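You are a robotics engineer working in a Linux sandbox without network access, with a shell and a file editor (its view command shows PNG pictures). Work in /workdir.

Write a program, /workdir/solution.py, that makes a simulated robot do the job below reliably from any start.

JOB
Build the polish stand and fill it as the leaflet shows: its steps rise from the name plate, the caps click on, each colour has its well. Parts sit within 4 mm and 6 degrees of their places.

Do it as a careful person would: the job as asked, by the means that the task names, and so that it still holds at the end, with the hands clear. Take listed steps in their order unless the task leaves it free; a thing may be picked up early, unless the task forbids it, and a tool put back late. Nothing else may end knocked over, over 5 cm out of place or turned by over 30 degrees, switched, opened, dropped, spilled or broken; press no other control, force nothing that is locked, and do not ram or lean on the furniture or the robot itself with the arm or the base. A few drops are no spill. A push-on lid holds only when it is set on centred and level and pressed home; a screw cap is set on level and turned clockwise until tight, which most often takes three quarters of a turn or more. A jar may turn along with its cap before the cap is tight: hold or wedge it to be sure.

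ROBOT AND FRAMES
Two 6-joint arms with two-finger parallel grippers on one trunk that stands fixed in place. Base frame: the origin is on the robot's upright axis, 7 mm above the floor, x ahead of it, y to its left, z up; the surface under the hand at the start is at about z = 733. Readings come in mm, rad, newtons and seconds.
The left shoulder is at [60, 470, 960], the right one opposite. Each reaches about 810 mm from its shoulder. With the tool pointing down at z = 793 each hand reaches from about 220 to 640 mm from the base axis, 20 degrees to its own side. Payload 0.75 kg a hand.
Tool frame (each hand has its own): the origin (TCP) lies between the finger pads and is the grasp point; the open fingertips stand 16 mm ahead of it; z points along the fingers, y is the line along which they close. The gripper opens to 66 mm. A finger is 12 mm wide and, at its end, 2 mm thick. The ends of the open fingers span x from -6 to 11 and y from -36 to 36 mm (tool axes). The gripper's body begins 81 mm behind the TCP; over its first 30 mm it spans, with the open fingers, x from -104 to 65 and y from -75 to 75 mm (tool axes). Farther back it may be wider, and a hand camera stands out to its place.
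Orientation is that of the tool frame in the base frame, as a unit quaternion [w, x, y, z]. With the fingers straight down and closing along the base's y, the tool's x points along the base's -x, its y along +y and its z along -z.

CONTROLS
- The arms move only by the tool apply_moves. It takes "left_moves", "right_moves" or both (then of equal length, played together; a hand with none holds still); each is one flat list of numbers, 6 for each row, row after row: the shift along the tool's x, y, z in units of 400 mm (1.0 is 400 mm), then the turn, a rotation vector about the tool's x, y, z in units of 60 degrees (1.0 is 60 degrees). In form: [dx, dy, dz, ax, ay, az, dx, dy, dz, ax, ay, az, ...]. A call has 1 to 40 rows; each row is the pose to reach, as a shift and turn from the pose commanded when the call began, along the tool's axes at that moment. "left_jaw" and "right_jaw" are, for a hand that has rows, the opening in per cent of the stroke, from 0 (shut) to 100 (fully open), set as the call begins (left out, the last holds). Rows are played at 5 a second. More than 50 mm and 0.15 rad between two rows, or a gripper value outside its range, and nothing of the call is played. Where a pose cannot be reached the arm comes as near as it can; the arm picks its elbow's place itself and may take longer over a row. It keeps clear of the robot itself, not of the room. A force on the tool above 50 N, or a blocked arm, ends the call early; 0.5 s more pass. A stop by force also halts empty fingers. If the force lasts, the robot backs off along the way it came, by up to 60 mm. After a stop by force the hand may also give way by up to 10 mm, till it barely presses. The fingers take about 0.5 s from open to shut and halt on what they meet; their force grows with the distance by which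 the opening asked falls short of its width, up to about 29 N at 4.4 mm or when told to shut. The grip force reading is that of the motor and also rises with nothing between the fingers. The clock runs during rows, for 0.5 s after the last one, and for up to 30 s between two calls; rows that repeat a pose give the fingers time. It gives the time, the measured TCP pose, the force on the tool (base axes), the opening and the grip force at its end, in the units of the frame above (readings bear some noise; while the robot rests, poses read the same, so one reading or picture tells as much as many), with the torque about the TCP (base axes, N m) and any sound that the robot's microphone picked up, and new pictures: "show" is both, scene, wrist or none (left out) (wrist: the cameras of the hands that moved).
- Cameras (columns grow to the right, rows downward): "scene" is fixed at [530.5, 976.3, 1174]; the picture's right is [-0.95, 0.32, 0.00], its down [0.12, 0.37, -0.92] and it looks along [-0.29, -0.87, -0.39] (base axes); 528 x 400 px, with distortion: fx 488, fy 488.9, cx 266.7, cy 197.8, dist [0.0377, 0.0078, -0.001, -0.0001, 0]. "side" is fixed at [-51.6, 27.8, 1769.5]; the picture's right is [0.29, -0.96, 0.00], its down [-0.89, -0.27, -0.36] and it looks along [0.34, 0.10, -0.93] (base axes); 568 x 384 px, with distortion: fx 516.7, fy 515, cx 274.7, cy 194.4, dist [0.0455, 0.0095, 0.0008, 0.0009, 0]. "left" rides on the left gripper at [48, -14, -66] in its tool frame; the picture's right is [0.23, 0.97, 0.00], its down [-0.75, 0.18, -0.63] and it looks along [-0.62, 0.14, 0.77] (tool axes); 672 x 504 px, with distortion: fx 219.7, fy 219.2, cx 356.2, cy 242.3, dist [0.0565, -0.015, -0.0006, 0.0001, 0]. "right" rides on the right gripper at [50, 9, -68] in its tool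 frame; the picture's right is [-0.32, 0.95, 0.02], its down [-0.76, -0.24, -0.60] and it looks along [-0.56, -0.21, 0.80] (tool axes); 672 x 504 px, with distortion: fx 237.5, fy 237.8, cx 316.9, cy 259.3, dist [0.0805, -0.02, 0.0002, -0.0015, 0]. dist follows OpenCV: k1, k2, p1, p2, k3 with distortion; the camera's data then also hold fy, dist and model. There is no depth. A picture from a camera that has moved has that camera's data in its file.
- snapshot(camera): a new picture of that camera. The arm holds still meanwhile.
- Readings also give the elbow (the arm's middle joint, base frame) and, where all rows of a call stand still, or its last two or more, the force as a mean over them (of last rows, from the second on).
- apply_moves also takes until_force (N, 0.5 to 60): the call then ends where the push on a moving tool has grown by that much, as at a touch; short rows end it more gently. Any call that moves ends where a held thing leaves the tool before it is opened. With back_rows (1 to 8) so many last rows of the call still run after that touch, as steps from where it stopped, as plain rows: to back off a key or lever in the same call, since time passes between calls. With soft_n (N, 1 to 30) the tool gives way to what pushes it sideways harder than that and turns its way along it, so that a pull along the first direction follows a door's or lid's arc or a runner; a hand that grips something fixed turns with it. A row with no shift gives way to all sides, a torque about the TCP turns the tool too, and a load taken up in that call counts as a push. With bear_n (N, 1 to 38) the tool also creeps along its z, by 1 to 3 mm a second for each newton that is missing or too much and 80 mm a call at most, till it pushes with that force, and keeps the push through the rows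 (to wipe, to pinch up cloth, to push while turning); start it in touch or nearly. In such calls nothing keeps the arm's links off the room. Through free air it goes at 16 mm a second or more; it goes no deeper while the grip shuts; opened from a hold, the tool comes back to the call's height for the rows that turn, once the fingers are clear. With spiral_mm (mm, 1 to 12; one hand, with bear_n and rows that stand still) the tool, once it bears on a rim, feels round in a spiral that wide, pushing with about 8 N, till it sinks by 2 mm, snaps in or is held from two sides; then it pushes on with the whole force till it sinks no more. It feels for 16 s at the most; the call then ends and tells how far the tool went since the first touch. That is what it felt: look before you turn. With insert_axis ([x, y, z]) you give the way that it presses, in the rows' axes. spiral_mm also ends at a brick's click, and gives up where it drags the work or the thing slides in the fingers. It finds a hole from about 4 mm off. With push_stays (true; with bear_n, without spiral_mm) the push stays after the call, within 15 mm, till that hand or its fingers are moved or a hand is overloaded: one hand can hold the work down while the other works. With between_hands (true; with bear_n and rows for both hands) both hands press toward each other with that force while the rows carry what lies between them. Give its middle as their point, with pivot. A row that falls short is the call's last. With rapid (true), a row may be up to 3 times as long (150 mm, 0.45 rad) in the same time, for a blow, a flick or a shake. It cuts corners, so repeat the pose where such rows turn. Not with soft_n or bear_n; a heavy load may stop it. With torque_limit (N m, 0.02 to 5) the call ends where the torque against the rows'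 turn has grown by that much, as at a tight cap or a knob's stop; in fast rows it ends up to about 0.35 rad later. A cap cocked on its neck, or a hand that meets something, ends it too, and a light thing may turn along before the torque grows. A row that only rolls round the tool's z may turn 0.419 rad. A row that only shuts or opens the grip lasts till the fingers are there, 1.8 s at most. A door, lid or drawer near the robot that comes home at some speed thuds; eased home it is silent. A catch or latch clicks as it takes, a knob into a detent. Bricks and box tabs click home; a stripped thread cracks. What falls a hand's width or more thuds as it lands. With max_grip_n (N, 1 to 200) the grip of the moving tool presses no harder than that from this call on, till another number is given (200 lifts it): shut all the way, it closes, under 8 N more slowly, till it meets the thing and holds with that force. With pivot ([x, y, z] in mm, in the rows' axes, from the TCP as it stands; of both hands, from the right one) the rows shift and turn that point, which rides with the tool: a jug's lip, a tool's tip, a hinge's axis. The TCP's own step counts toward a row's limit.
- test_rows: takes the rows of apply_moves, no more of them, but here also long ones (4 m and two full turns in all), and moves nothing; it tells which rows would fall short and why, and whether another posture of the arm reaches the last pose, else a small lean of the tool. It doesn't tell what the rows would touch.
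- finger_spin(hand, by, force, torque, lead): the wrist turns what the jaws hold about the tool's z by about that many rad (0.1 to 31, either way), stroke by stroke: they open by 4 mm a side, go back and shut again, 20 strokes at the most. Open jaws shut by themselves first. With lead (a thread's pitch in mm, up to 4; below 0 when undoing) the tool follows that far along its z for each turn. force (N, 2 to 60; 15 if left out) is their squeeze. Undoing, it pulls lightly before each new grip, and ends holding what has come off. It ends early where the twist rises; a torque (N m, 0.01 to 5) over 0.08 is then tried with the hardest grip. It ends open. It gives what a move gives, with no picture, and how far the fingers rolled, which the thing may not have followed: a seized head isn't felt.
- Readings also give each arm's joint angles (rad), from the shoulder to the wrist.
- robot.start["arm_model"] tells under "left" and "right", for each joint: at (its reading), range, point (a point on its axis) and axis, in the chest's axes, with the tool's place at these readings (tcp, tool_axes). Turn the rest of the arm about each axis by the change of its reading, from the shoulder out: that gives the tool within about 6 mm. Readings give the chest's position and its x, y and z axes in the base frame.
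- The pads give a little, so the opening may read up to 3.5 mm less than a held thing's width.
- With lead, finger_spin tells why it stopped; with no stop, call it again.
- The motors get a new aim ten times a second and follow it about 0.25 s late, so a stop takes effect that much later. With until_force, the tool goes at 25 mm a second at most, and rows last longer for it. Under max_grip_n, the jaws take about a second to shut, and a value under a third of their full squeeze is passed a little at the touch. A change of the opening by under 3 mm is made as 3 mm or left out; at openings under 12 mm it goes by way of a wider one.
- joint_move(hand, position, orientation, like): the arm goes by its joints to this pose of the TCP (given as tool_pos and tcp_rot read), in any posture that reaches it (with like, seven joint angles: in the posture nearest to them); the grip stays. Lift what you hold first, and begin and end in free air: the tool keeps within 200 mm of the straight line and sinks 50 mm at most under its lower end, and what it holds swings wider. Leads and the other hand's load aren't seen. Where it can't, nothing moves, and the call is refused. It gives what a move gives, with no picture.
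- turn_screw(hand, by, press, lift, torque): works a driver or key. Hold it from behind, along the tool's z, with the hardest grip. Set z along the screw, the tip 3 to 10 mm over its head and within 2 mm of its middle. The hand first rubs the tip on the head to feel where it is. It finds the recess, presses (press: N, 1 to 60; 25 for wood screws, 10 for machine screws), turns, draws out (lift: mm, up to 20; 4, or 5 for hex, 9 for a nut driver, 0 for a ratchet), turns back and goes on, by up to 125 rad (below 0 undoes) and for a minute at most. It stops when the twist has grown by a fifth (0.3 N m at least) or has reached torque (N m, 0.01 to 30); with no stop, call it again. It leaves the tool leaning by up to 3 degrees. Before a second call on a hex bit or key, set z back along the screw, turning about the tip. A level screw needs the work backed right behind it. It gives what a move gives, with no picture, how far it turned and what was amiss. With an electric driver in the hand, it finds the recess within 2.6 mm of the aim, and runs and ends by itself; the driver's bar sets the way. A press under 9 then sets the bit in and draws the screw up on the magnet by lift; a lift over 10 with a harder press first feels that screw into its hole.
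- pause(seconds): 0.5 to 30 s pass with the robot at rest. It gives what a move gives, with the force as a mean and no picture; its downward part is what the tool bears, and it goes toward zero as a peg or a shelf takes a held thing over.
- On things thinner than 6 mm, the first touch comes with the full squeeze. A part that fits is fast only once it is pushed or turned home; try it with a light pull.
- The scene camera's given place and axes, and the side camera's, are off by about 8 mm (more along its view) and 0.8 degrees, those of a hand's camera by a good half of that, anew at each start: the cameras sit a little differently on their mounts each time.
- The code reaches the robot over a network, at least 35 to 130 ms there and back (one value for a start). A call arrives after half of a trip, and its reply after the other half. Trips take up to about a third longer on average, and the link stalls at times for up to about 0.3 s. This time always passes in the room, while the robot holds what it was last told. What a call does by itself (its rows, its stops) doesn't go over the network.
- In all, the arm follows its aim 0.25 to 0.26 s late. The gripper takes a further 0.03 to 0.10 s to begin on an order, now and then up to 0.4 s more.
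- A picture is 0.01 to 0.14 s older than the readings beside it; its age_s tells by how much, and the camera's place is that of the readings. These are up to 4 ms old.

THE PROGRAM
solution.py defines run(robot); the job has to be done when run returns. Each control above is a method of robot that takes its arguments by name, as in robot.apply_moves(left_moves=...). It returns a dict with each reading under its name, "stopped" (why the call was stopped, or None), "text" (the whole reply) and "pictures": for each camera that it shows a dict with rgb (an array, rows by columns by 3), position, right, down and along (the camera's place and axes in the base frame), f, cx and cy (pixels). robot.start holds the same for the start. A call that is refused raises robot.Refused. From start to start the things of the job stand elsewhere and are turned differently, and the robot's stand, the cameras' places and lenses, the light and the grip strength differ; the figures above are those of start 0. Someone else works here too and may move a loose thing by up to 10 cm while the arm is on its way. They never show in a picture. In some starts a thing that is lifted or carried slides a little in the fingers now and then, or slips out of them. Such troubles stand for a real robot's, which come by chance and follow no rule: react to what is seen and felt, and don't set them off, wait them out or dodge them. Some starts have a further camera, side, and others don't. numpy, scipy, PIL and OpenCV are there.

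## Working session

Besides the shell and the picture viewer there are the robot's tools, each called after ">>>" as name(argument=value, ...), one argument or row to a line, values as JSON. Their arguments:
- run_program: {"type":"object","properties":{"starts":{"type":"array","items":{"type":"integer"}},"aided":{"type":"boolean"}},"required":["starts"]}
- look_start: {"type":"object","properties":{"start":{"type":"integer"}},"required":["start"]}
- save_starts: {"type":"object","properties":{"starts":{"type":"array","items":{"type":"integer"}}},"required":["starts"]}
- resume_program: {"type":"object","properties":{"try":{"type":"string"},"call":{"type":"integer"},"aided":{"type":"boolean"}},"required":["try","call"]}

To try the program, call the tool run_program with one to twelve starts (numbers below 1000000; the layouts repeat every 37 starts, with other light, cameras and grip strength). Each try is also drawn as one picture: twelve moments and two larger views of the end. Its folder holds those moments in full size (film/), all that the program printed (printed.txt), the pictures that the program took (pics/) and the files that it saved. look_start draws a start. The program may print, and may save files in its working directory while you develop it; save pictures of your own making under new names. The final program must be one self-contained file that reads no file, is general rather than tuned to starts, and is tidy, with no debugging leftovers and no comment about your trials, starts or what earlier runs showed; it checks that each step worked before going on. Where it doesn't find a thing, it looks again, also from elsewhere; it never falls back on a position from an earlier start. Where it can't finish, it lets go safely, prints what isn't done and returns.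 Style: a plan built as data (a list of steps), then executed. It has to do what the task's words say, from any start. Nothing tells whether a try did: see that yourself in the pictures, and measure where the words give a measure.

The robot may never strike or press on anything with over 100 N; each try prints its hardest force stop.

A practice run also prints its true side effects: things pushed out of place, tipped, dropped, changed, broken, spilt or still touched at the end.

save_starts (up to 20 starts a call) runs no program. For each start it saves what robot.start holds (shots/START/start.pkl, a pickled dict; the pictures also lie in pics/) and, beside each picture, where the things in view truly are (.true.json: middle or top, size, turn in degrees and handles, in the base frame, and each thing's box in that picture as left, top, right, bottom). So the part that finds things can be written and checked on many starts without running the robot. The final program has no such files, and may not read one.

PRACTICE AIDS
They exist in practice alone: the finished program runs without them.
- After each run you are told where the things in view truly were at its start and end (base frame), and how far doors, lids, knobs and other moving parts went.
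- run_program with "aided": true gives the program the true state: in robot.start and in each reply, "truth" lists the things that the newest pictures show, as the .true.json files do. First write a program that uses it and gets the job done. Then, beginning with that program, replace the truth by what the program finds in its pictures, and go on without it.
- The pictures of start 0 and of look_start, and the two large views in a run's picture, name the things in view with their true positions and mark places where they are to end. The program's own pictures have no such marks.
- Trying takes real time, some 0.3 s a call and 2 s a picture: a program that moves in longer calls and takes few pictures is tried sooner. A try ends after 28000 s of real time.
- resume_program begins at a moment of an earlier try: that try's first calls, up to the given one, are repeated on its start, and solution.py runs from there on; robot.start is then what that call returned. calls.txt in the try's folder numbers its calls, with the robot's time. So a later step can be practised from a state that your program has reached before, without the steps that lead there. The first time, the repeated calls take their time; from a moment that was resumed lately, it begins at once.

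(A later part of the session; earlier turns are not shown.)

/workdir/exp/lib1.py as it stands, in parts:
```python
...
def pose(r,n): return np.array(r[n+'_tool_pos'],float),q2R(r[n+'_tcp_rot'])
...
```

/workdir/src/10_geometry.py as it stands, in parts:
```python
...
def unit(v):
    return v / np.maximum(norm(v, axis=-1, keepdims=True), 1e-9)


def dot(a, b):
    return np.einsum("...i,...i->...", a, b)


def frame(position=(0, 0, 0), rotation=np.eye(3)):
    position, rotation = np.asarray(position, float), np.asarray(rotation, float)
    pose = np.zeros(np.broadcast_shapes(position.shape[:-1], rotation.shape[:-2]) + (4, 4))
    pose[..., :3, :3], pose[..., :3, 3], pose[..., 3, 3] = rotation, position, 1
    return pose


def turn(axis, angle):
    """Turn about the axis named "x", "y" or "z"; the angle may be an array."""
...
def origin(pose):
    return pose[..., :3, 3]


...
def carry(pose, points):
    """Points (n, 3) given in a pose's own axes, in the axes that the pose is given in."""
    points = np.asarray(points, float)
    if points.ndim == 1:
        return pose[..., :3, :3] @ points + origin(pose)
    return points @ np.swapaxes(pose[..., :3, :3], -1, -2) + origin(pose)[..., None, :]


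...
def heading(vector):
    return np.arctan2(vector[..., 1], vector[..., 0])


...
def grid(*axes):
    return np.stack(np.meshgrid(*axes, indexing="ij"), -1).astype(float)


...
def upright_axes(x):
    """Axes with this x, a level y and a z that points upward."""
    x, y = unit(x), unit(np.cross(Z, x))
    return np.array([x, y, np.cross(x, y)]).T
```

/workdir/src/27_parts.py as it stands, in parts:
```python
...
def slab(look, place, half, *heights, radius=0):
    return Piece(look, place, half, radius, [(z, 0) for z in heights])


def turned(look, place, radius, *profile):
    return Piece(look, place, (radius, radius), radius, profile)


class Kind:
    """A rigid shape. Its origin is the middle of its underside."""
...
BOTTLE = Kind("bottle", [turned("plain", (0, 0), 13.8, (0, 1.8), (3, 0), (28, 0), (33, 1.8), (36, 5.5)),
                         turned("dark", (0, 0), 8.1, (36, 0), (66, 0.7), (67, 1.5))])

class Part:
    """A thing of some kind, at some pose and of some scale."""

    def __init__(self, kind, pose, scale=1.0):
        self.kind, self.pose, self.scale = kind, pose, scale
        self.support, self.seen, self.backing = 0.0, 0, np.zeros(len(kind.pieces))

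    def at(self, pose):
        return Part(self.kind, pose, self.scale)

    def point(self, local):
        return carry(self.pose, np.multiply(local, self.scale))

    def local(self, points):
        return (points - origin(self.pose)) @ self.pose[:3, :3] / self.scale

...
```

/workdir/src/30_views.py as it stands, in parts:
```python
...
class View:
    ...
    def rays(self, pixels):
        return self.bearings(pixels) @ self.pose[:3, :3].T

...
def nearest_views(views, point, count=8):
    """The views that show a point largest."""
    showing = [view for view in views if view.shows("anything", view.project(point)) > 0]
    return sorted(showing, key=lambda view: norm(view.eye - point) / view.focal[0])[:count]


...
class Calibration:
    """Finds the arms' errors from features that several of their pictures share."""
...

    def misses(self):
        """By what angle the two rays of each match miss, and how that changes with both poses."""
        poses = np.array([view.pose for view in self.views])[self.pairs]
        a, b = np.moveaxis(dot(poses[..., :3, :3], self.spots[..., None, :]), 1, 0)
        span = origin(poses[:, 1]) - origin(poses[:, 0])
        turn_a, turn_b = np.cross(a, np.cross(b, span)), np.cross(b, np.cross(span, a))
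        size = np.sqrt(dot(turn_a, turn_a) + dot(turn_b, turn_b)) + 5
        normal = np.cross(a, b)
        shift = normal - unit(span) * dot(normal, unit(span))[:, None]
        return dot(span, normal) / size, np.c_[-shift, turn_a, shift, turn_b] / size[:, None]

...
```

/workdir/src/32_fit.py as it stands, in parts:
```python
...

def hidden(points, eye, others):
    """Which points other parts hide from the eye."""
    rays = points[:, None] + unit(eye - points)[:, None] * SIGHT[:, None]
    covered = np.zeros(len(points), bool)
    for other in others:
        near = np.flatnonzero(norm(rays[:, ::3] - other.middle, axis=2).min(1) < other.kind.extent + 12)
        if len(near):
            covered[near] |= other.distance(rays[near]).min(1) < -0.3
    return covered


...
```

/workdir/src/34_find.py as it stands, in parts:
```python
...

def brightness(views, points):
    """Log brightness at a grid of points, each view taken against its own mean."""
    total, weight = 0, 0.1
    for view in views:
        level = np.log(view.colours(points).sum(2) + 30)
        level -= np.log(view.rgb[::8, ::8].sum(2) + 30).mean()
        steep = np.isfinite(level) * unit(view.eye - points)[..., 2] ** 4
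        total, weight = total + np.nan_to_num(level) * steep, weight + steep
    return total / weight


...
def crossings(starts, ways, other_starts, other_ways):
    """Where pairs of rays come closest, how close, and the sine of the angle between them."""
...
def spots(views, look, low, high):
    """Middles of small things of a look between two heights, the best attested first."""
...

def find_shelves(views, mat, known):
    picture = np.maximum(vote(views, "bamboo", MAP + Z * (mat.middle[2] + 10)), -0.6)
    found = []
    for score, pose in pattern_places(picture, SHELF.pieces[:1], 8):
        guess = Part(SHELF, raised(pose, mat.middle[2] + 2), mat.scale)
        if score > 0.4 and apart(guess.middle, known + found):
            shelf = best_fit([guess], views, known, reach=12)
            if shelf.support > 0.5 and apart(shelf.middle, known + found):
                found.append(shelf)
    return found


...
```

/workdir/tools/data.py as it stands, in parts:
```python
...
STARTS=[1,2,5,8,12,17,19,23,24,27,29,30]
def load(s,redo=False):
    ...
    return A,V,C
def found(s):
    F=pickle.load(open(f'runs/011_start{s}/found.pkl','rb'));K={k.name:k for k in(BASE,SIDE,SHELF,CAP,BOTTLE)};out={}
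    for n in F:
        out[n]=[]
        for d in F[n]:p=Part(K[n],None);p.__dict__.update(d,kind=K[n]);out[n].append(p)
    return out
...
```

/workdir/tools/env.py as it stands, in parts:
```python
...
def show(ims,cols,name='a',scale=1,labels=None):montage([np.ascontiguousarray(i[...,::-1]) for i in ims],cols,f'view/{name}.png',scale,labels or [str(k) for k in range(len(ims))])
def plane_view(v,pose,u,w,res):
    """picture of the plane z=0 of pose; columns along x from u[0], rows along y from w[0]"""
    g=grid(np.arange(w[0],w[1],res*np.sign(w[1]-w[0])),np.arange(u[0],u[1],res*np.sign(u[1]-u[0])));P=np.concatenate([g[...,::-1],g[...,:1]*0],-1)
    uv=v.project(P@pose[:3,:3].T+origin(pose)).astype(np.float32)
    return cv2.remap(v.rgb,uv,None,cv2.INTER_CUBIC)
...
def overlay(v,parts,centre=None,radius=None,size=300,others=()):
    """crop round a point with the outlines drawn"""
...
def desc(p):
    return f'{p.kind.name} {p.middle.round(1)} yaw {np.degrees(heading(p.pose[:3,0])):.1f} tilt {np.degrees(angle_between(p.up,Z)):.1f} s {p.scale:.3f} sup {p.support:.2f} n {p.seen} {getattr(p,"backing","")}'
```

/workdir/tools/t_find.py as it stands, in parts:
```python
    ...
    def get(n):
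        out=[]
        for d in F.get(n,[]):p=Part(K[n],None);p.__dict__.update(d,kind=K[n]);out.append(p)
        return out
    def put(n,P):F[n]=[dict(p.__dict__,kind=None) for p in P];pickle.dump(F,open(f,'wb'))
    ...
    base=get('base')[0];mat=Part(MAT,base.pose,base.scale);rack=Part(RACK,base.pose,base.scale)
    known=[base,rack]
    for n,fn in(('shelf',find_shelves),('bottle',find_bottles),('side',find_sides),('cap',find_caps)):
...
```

View /workdir/view/a.png

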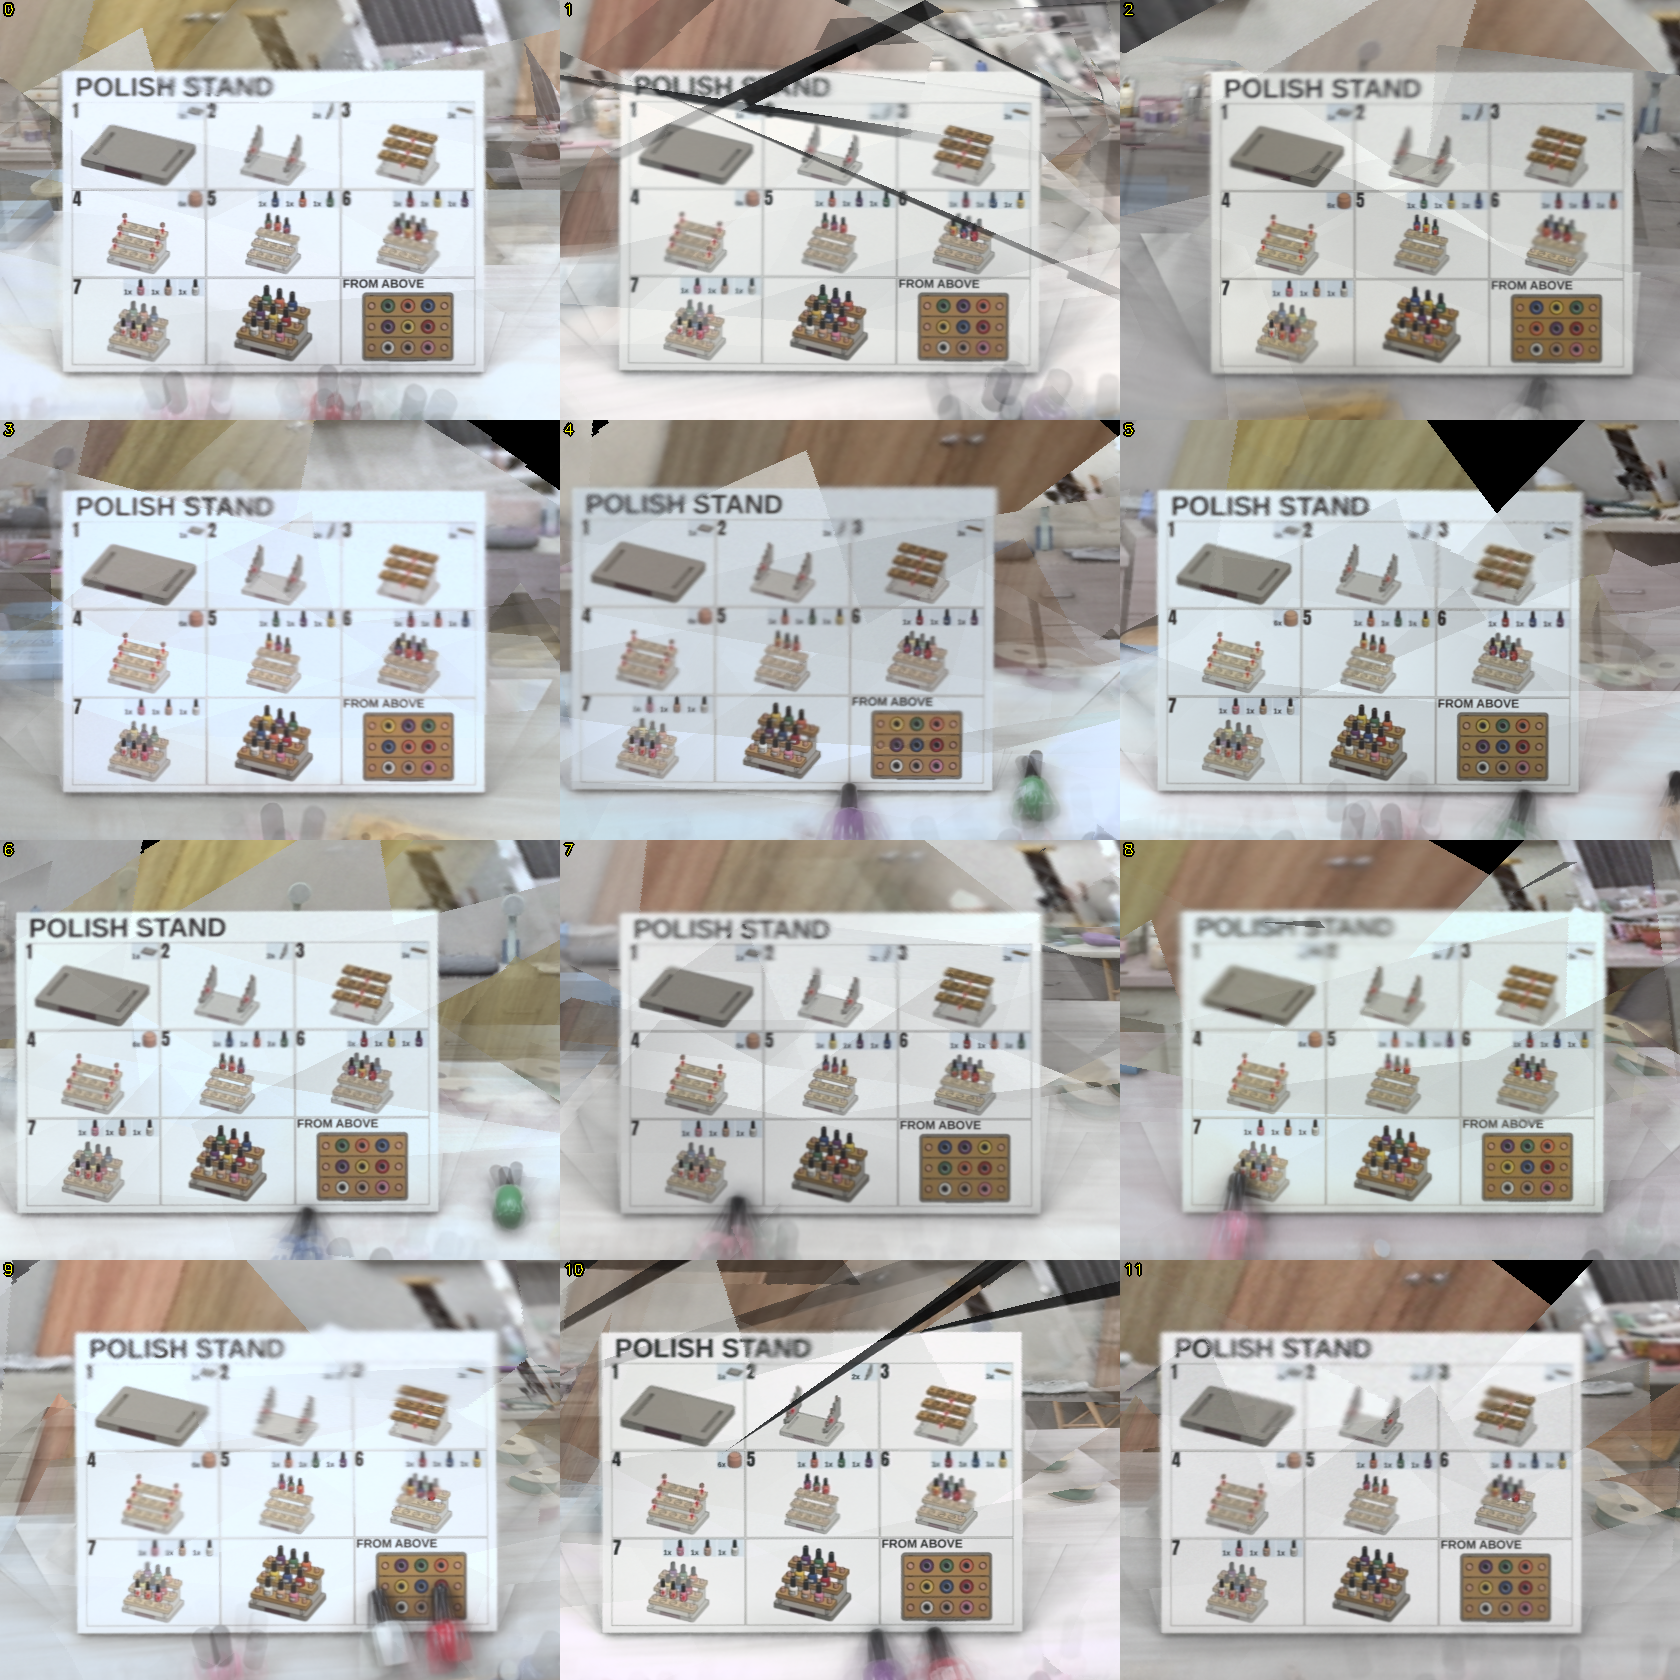

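```bash
cd /workdir && python - <<'E'
p='src/27_parts.py';s=open(p).read()
s=s.replace('''

class Part:''','''
CHART = np.array([135.0, -105.0])
RINGS = [CHART + (20.2 * column, 21.2 * row) for row in (1, 0, -1) for column in (-1, 0, 1)]
LEAFLET = Kind("leaflet", [slab(None, (0, 0), (211, 153), -25, 0), slab("dark", CHART, (45.7, 34.8), 0, radius=4)]
               + [turned("dark", ring, 3.8, (0, 0)) for ring in RINGS])


class Part:''',1)
open(p,'w').write(s)
p='src/30_views.py';s=open(p).read()
s=s.replace('''    def misses(self):
        """By what angle the two rays of each match miss, and how that changes with both poses."""
        poses = np.array([view.pose for view in self.views])[self.pairs]
        a, b = np.moveaxis(dot(poses[..., :3, :3], self.spots[..., None, :]), 1, 0)
        span = origin(poses[:, 1]) - origin(poses[:, 0])
''','''    def rays(self):
        """Start and direction of the first and of the second ray of each match."""
        poses = np.array([view.pose for view in self.views])[self.pairs]
        ways = dot(poses[..., :3, :3], self.spots[..., None, :])
        return origin(poses[:, 0]), ways[:, 0], origin(poses[:, 1]), ways[:, 1]

    def misses(self):
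        """By what angle the two rays of each match miss, and how that changes with both poses."""
        first, a, second, b = self.rays()
        span = second - first
''')
open(p,'w').write(s)
p='src/34_find.py';s=open(p).read()
s=s.replace('''def find_shelves(''','''def find_leaflet(calibration, floor):
    """The sloping plane that holds most features, slid along itself till the chart is in its place."""
    points, miss, sine = crossings(*calibration.rays())
    points = points[(miss < 1) & (sine > 0.15) & (points[:, 2] > floor + 25) & (abs(points[:, 0] - 700) < 300)]
    trios = np.random.default_rng(0).choice(points, (500, 3))
    normals = unit(np.cross(trios[:, 1] - trios[:, 0], trios[:, 2] - trios[:, 0]))
    on = abs(normals @ points.T - dot(normals, trios[:, 0])[:, None]) < 2
    points = points[on[np.argmax(on.sum(1) * (abs(abs(normals[:, 2]) - 0.5) < 0.3))]]
    normal = np.linalg.eigh(np.cov(points.T))[1][:, 0]
    normal *= np.sign(normal[2])
    plane = frame(points.mean(0), np.roll(upright_axes(normal), -1, 1))
    plane = plane @ frame(Y * ((floor - plane[2, 3]) / plane[2, 1] + 158))
    strip = grid(np.arange(-300, 500, 2), CHART[1] + np.arange(-30, 31, 5), [0])[:, :, 0]
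    level = np.quantile(brightness(nearest_views(calibration.views, origin(plane), 12), carry(plane, strip),
                                   normal), 0.9, axis=1)
    score = np.convolve(level, np.repeat([1 / 12, -1 / 45, 1 / 12], [6, 45, 6]), "valid")
    guess = Part(LEAFLET, plane @ frame(X * (strip[28 + score.argmax(), 0, 0] - CHART[0])))
    chart = guess.pose @ frame(np.r_[CHART, 0])
    leaflet = fit(guess, nearest_views(calibration.views, origin(chart)), (5, 5, 0.5, 0, 0, 0), axes=chart)
    return leaflet if leaflet.backing[1] > 0.4 else None


def find_shelves(''',1)
s=s.replace("def brightness(views, points):","def brightness(views, points, normal=Z):").replace("unit(view.eye - points)[..., 2] ** 4","(unit(view.eye - points) @ normal) ** 4")
open(p,'w').write(s)
p='tools/data.py';s=open(p).read()
s=s.replace("def found(s):","""def calib(s,A,V):
    K=Calibration(A);K.views=V;K.pairs,K.spots=pickle.load(open(f'runs/011_start{s}/cal.pkl','rb'))[2:4];return K
def found(s):""",1).replace("CAP,BOTTLE)}","CAP,BOTTLE,LEAFLET)}")
open(p,'w').write(s)
p='tools/t_find.py';s=open(p).read()
s=s.replace("CAP,BOTTLE)}","CAP,BOTTLE,LEAFLET)}").replace("    known=[base,rack]","""    if 'leaflet' in which:t=time.time();l=find_leaflet(calib(s,A,V),mat.lowest);print(s,desc(l),time.time()-t);put('leaflet',[l])
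    known=[base,rack]+get('leaflet')""")
open(p,'w').write(s)
E
./py tools/t_find.py leaflet && ./py - <<'E'
from data import *
ims=[]
for s in STARTS:
    A,V,C=load(s);F=found(s);l=F['leaflet'][0];ch=l.pose@frame(np.r_[CHART,0])
    v=nearest_views(V,origin(ch))[0]
    im=plane_view(v,ch,(-55,55),(44,-44),.25)
    for r in RINGS:
        q=(r-CHART)*[4,-4]+[220,176]
        for a in np.arange(8)*np.pi/4:cv2.circle(im,(q+5.3*4*np.array([np.cos(a),np.sin(a)])).round().astype(int),1,(0,255,255),-1)
    ims.append(im)
show(ims,4,labels=[str(s) for s in STARTS])
E
```

```text
1 leaflet [750.4  46.  876.9] yaw -82.6 tilt 59.9 s 1.000 sup 0.85 n 966 [0.   0.96 0.63 0.85 0.54 0.6  0.94 0.71 0.94 0.9  0.88] 0.473050594329834
2 leaflet [744.2 -56.3 879.9] yaw -105.0 tilt 60.4 s 1.000 sup 0.86 n 918 [0.   0.96 0.55 0.61 0.82 0.95 0.67 0.72 0.97 0.79 0.93] 0.45070576667785645
5 leaflet [694.2 263.1 879.1] yaw -76.1 tilt 59.9 s 1.000 sup 0.80 n 974 [0.   0.97 0.38 0.89 0.45 0.77 0.35 0.49 0.94 0.85 0.85] 0.44746899604797363
8 leaflet [766.7  63.8 870.9] yaw -80.2 tilt 60.2 s 1.000 sup 0.86 n 990 [0.   0.94 0.96 0.66 0.6  0.6  0.91 0.69 0.97 0.92 0.9 ] 0.43821144104003906
12 leaflet [768.3  96.1 891.5] yaw -100.6 tilt 60.1 s 1.000 sup 0.86 n 939 [0.   0.92 0.96 0.67 0.9  0.71 0.64 0.67 0.97 0.9  0.92] 0.4610629081726074
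17 leaflet [704.8  96.4 872.2] yaw -91.0 tilt 59.9 s 1.000 sup 0.84 n 1087 [0.   0.94 0.95 0.67 0.82 0.59 0.66 0.66 0.9  0.9  0.87] 0.44461584091186523
19 leaflet [716.5 219.9 878.1] yaw -84.6 tilt 60.2 s 1.000 sup 0.87 n 1014 [0.   0.98 0.66 0.9  0.57 0.61 0.96 0.66 0.96 0.93 0.91] 0.4551711082458496
23 leaflet [698.5  77.4 876.9] yaw -91.3 tilt 60.1 s 1.000 sup 0.82 n 1073 [0.   0.96 0.48 0.44 0.93 0.57 0.84 0.62 0.94 0.82 0.85] 0.43114566802978516
24 leaflet [687.4 -37.9 884.6] yaw -89.6 tilt 60.1 s 1.000 sup 0.81 n 1104 [0.   0.97 0.41 0.56 0.86 0.9  0.47 0.58 0.94 0.88 0.83] 0.4494924545288086
27 leaflet [762.3 -40.5 879.2] yaw -101.3 tilt 60.2 s 1.000 sup 0.68 n 986 [0.   0.81 0.46 0.6  0.79 0.94 0.47 0.19 0.91 0.87 0.25] 0.47527527809143066
29 leaflet [717.8  36.6 882.1] yaw -94.4 tilt 59.7 s 1.000 sup 0.88 n 1066 [0.   0.98 0.56 0.67 0.82 0.95 0.73 0.78 0.94 0.91 0.9 ] 0.454754114151001
30 leaflet [728.5  -4.1 878.3] yaw -95.1 tilt 60.1 s 1.000 sup 0.81 n 1081 [0.   0.97 0.47 0.52 0.77 0.9  0.45 0.56 0.93 0.86 0.83] 0.46775174140930176
```

View /workdir/view/a.png

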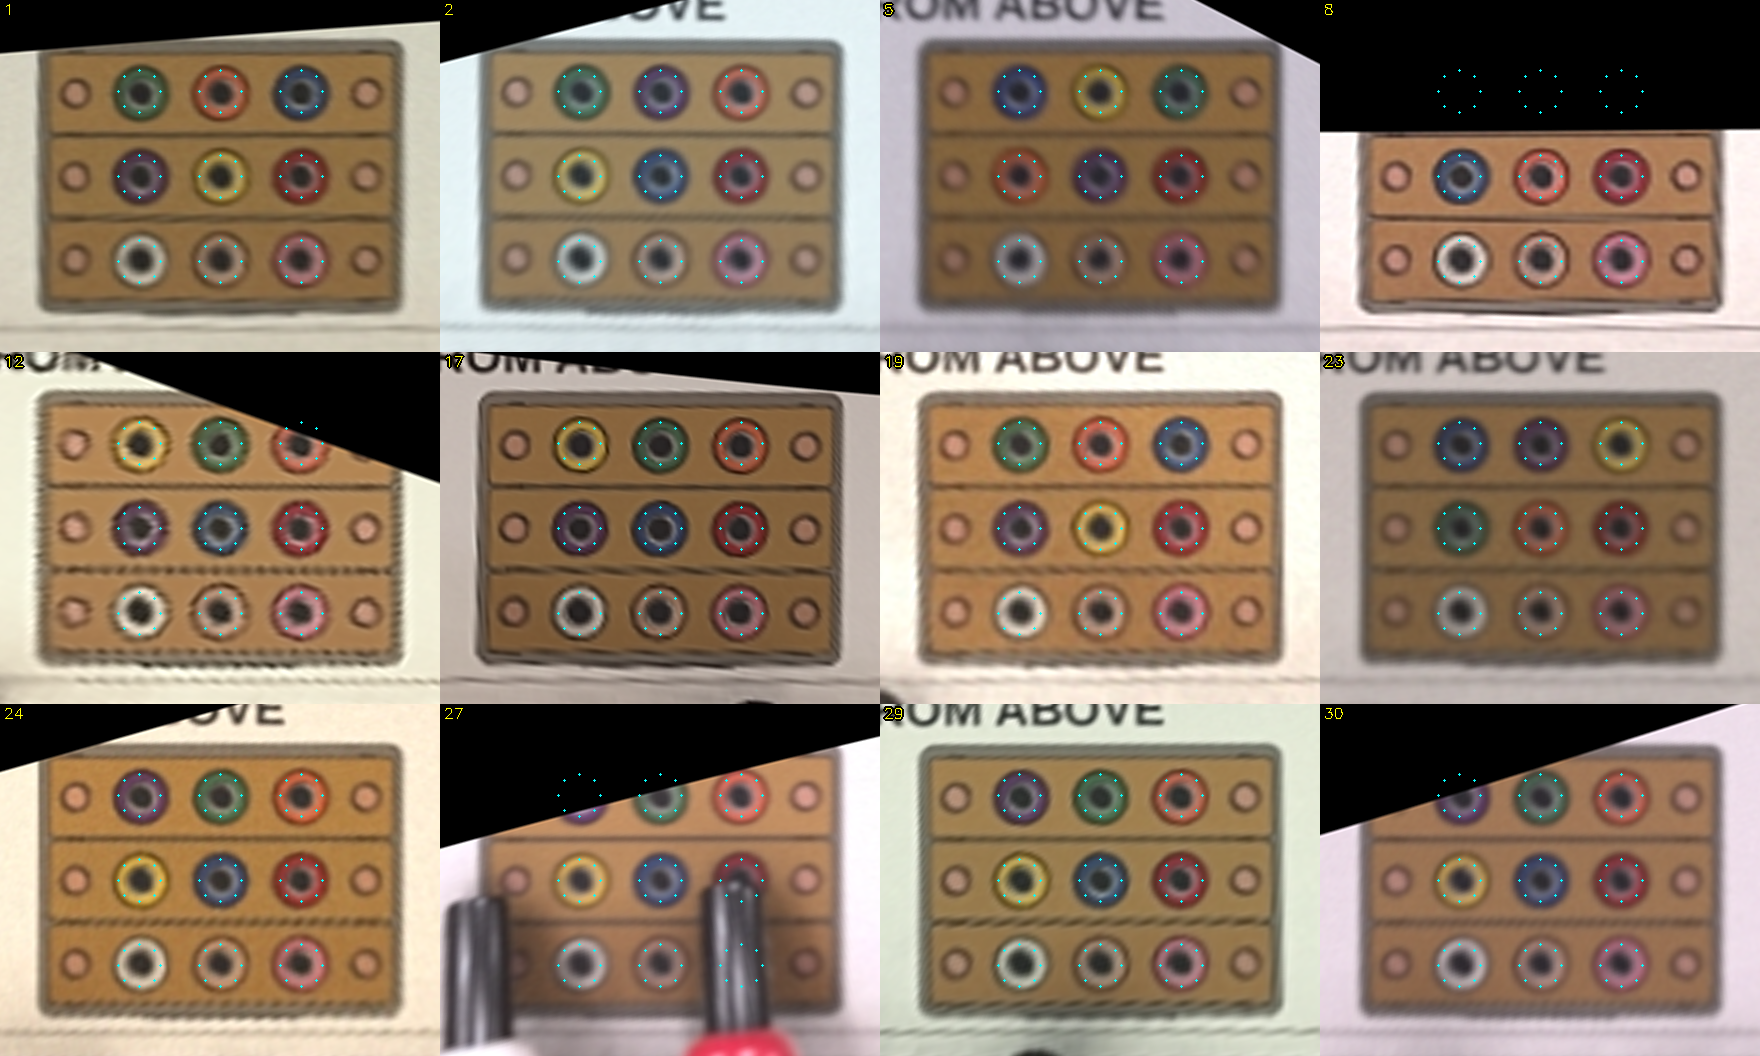

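```bash
cd /workdir && sed -i 's/turned("dark", ring, 3.8, (0, 0))/turned("dark", ring, 3.3, (0, 0))/' src/27_parts.py && cat > src/36_chart.py <<'E'
# ---------------------------------------------------------------- which colour goes where

def tint(views, points, others):
    """Redness, yellowness and lightness at those of some points that are in sight; else NaN."""
    samples = [np.zeros((0, 3))]
    for view in nearest_views(views, points.mean(0), 16):
        if sum(map(len, samples)) < 3 * len(points):
            colours = view.colours(points[None])[0]
            samples.append(colours[np.isfinite(colours[:, 0]) & ~hidden(points, view.eye, others, 1)])
    if sum(map(len, samples)) < 5:
        return np.full(3, np.nan)
    red, green, blue = np.log(np.concatenate(samples) + 8).T
    return np.median([red - green, green - blue, (red + green + blue) / 6], 1)


def circle(radius, count=16):
    return radius * turn("z", np.arange(count) * 2 * np.pi / count)[:, :3, 0]


def bottle_tint(views, bottle, others):
    """The colour of the shoulder and of the flank that faces each camera."""
    tints = []
    for view in nearest_views(views, bottle.middle):
        facing = turn("z", heading(bottle.local(view.eye)) + np.linspace(-0.7, 0.7, 5))
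        points = carry(facing, [(13.8, 0, 18), (13.8, 0, 24), (13, 0, 30)]).reshape(-1, 3)
        tints.append(tint([view], bottle.point(points), others))
    tints = [found for found in tints if np.isfinite(found[0])]
    return np.median(tints, 0) if tints else np.full(3, np.nan)


def chart_tints(views, leaflet, others):
    """The chart's nine colours, row by row from the top and from the left."""
    return np.array([tint(views, leaflet.point(np.r_[ring, 0] + circle(5.5)), others) for ring in RINGS])


def match_tints(wells, bottles):
    """For each well the number of the bottle with its colour. Print is paler than polish."""
    wells, bottles = (tints - np.nanmean(tints, 0) for tints in (wells, bottles))
    gaps = norm(wells[:, None] / np.nanstd(wells) - bottles / np.nanstd(bottles), axis=2)
    return dict(zip(*linear_sum_assignment(np.nan_to_num(gaps) ** 2)))
E
python - <<'E'
p='/workdir/src/32_fit.py';s=open(p).read()
s=s.replace("def hidden(points, eye, others):","def hidden(points, eye, others, margin=-0.3):").replace(".min(1) < -0.3\n",".min(1) < margin\n")
open(p,'w').write(s)
E
./py - <<'E'
from data import *
rows=[]
for s in STARTS:
    A,V,C=load(s);F=found(s);l=F['leaflet'][0];B=F['bottle'];t=time.time()
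    W=chart_tints(V,l,B);T=np.array([bottle_tint(V,b,[o for o in B if o is not b]) for b in B]);m=match_tints(W,T)
    w,b=(x-np.nanmean(x,0) for x in(W,T));g=np.nan_to_num(norm(w[:,None]/np.nanstd(w)-b/np.nanstd(b),axis=2))**2
    c0=sum(g[i,j] for i,j in m.items());alt=[]
    for i,j in m.items():
        h=g.copy();h[i,j]=99;alt.append(h[linear_sum_assignment(h)].sum()-c0)
    print(s,'%.1fs'%(time.time()-t),np.array([g[i,j] for i,j in m.items()]),np.array(alt))
    if s in(1,27):print(np.c_[W,T[list(m.values())]])
    r1=[];r2=[]
    for i,j in m.items():
        ch=l.pose@frame(np.r_[RINGS[i],0]);r1.append(plane_view(nearest_views(V,origin(ch))[0],ch,(-20,20),(10,-10),.5));v=nearest_views(V,B[j].middle)[0];r2.append(overlay(v,[],B[j].point([0,0,25]),28,80))
    rows.append(np.vstack([np.hstack(r1),np.hstack(r2)]))
show(rows,2,labels=[str(s) for s in STARTS])
E
```

```text
1 0.5s [0.16 0.23 0.05 0.05 0.45 0.18 0.58 0.07 0.38] [5.35 2.29 6.3  4.19 6.96 3.36 1.44 1.44 2.29]
[[-0.19  0.18  2.22 -0.19  0.07  2.38]
 [ 0.46  0.19  2.34  0.34  0.09  2.49]
 [-0.08 -0.24  2.18 -0.17 -0.35  2.27]
 [ 0.25 -0.22  2.18  0.22 -0.35  2.32]
 [ 0.11  0.45  2.44  0.01  0.5   2.65]
 [ 0.62  0.03  2.19  0.52 -0.06  2.34]
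 [ 0.02  0.03  2.56 -0.02 -0.03  2.54]
 [ 0.15  0.12  2.42  0.16  0.08  2.56]
 [ 0.33 -0.04  2.4   0.41 -0.16  2.49]]
2 0.4s [0.09 0.09 0.14 0.19 0.08 0.03 0.31 0.15 0.19] [7.76 3.84 3.14 7.9  5.55 4.25 2.19 2.19 3.14]
5 0.4s [0.16 0.15 0.04 0.26 0.04 0.04 0.41 0.   0.25] [5.31 7.16 6.37 3.03 3.78 4.06 3.13 3.03 3.26]
8 0.4s [0.15 0.1  0.83 0.31 0.48 0.42 0.17 0.26 0.88] [5.58 3.35 8.7  4.34 1.85 2.64 2.87 1.85 2.1 ]
12 0.4s [0.49 0.38 0.68 1.05 0.41 0.29 1.29 0.04 0.47] [4.87 4.45 3.56 0.66 5.16 4.2  0.89 0.89 0.66]
17 0.4s [0.75 1.03 0.1  0.15 0.38 0.06 0.2  0.45 0.13] [8.42 2.73 3.98 4.11 4.93 5.73 0.44 0.44 2.23]
19 0.4s [0.3  0.24 2.36 0.67 0.98 0.42 0.33 0.17 0.24] [6.78 3.84 0.96 4.05 3.18 6.95 0.96 2.06 2.66]
23 0.4s [0.07 0.06 0.81 0.14 0.32 0.41 0.42 0.4  0.12] [5.52 5.29 5.36 6.37 4.41 5.41 0.47 0.47 3.18]
24 0.4s [0.1  0.02 0.04 0.17 0.15 0.28 0.04 0.04 0.45] [3.51 6.89 3.63 9.04 4.69 5.52 2.1  2.1  2.54]
27 0.4s [0.06 0.33 0.44 0.59 0.35 1.55 0.09 0.16 1.56] [1.61 8.61 0.23 5.35 6.3  0.23 2.8  2.52 1.61]
[[ 0.27 -0.16  2.24  0.28 -0.43  2.33]
 [-0.12  0.24  2.25 -0.3   0.18  2.25]
 [ 0.46  0.19  2.37  0.52  0.14  2.43]
 [ 0.14  0.46  2.42  0.11  0.37  2.53]
 [-0.03 -0.19  2.22 -0.17 -0.33  2.32]
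 [ 0.41  0.11  2.2   0.79 -0.14  2.45]
 [ 0.03  0.04  2.51 -0.06 -0.04  2.77]
 [ 0.18  0.12  2.37  0.1   0.04  2.58]
 [ 0.25  0.03  2.14  0.41 -0.15  2.52]]
29 0.4s [1.16 0.32 0.22 0.35 0.1  1.92 0.29 0.26 0.08] [3.53 8.84 2.08 7.67 7.97 2.27 2.12 1.93 1.93]
30 0.4s [0.33 0.03 0.11 0.23 0.03 0.46 0.3  0.11 0.23] [2.08 7.23 2.86 7.84 5.81 2.86 1.93 1.93 2.08]
```

View /workdir/view/a.png

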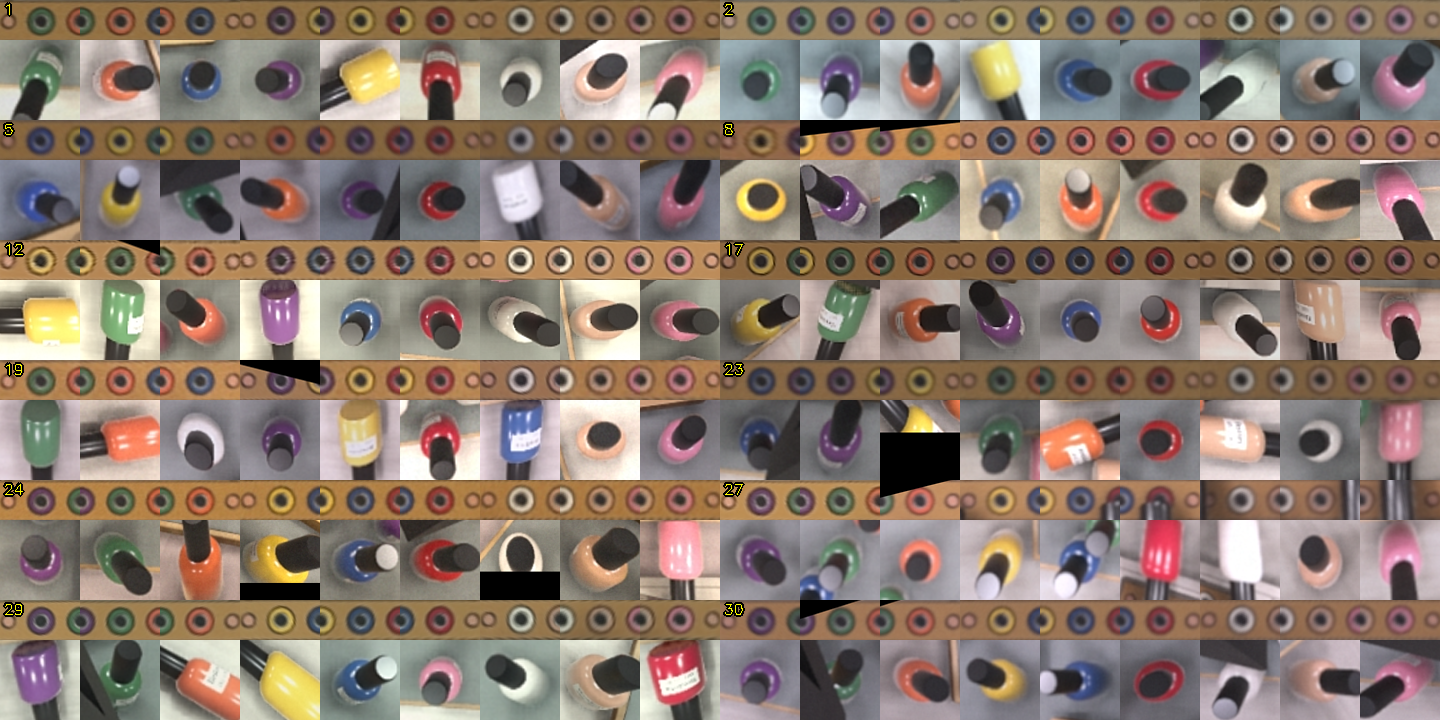

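```bash
cd /workdir && sed -i 's/np.linspace(-0.7, 0.7, 5)/np.linspace(-1, 1, 7)/; s/\[(13.8, 0, 18), (13.8, 0, 24), (13, 0, 30)\]/[(13.8, 0, 26.5), (13.4, 0, 29), (12.5, 0, 31.5)]/; s/blue) \/ 6\]/blue) \/ 9]/' src/36_chart.py && cat > tools/t_tint.py <<'E'
from data import *
rows=[]
for s in STARTS:
    A,V,C=load(s);F=found(s);l=F['leaflet'][0];B=F['bottle'];t=time.time()
    W=chart_tints(V,l,B);T=np.array([bottle_tint(V,b,[o for o in B if o is not b]) for b in B]);m=match_tints(W,T)
    w,b=(x-np.nanmean(x,0) for x in(W,T));g=np.nan_to_num(norm(w[:,None]/np.nanstd(w)-b/np.nanstd(b),axis=2))**2
    c0=sum(g[i,j] for i,j in m.items());alt=[]
    for i,j in m.items():
        h=g.copy();h[i,j]=99;alt.append(h[linear_sum_assignment(h)].sum()-c0)
    print(s,np.array([g[i,j] for i,j in m.items()]),np.array(alt))
    r1=[];r2=[]
    for i,j in m.items():
        ch=l.pose@frame(np.r_[RINGS[i],0]);r1.append(plane_view(nearest_views(V,origin(ch))[0],ch,(-14,14),(10,-10),.5));v=nearest_views(V,B[j].middle)[0];r2.append(overlay(v,[],B[j].point([0,0,25]),28,56))
    rows.append(np.vstack([np.hstack(r1),np.hstack(r2)]))
show(rows,2,labels=[str(s) for s in STARTS])
E
./py tools/t_tint.py; ./py tools/t_find.py side 2>&1 | tail -12
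```

```text
1 [0.02 0.1  0.05 0.06 0.18 0.11 0.15 0.01 0.  ] [5.94 4.02 7.03 3.27 4.84 4.98 1.56 1.56 3.23]
2 [0.06 0.05 0.1  0.01 0.05 0.09 0.1  0.05 0.01] [5.6  2.97 3.76 6.57 6.67 5.31 1.82 1.82 2.97]
5 [0.1  0.04 0.01 0.07 0.05 0.1  0.06 0.   0.03] [5.58 8.51 4.83 3.75 2.56 4.45 2.21 2.21 2.56]
8 [0.1  0.08 0.1  0.13 0.23 0.07 0.2  0.03 0.03] [6.39 2.13 4.91 5.9  3.89 6.28 1.86 1.86 2.13]
12 [0.22 0.13 0.17 0.33 0.21 0.1  0.52 0.01 0.19] [4.65 4.48 3.86 0.99 5.62 7.81 1.38 1.38 0.99]
17 [0.17 0.1  0.03 0.01 0.06 0.03 0.04 0.08 0.01] [8.05 4.13 4.68 2.97 6.54 5.23 1.27 1.27 2.87]
19 [0.17 0.25 0.41 0.08 0.18 0.1  0.26 0.08 0.07] [4.06 2.67 4.03 3.06 4.89 8.   2.03 2.03 3.06]
23 [0.07 0.03 0.08 0.02 0.11 0.36 0.2  0.06 0.13] [6.07 3.67 7.17 5.08 4.23 4.33 1.42 1.42 2.87]
24 [0.03 0.02 0.01 0.09 0.03 0.24 0.04 0.02 0.32] [2.67 4.92 3.72 9.11 5.6  5.39 1.77 1.77 2.63]
27 [0.02 0.09 0.53 0.15 0.25 0.89 0.06 0.05 1.03] [2.21 6.74 0.44 8.75 6.83 0.44 2.65 1.69 1.69]
29 [0.22 0.04 0.23 0.01 0.01 0.07 0.08 0.04 0.01] [2.32 6.71 3.01 6.42 6.77 4.77 1.62 1.62 2.32]
30 [0.14 0.02 0.09 0.04 0.07 0.05 0.12 0.   0.03] [1.82 4.97 4.42 7.33 5.97 4.71 1.76 1.76 1.82]
1 side 2 of 2 1.7s sup [0.65 0.7 ] err [3.7 3.4]
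2 side 3 of 2 1.5s sup [0.66 0.72 0.71] err [4.7 4.8]
5 side 4 of 2 23.8s sup [0.61 0.61 0.61 0.63] err [2.1 2.1]
8 side 2 of 2 15.3s sup [0.66 0.7 ] err [2.6 3. ]
12 side 2 of 2 5.8s sup [0.65 0.63] err [6.3 6.3]
17 side 2 of 2 11.3s sup [0.68 0.68] err [6.7 5.3]
19 side 2 of 2 1.3s sup [0.67 0.72] err [5.2 5.2]
23 side 2 of 2 3.9s sup [0.64 0.67] err [5.7 5.7]
24 side 2 of 2 1.0s sup [0.63 0.62] err [5.6 5.1]
27 side 2 of 2 1.2s sup [0.68 0.73] err [4.3 4.6]
29 side 2 of 2 1.4s sup [0.71 0.73] err [4.9 4.7]
30 side 2 of 2 1.2s sup [0.65 0.7 ] err [5.6 4.8]
```

View /workdir/view/a.png

```text
The path /workdir/view/a.png does not exist. Please provide a valid path.
```

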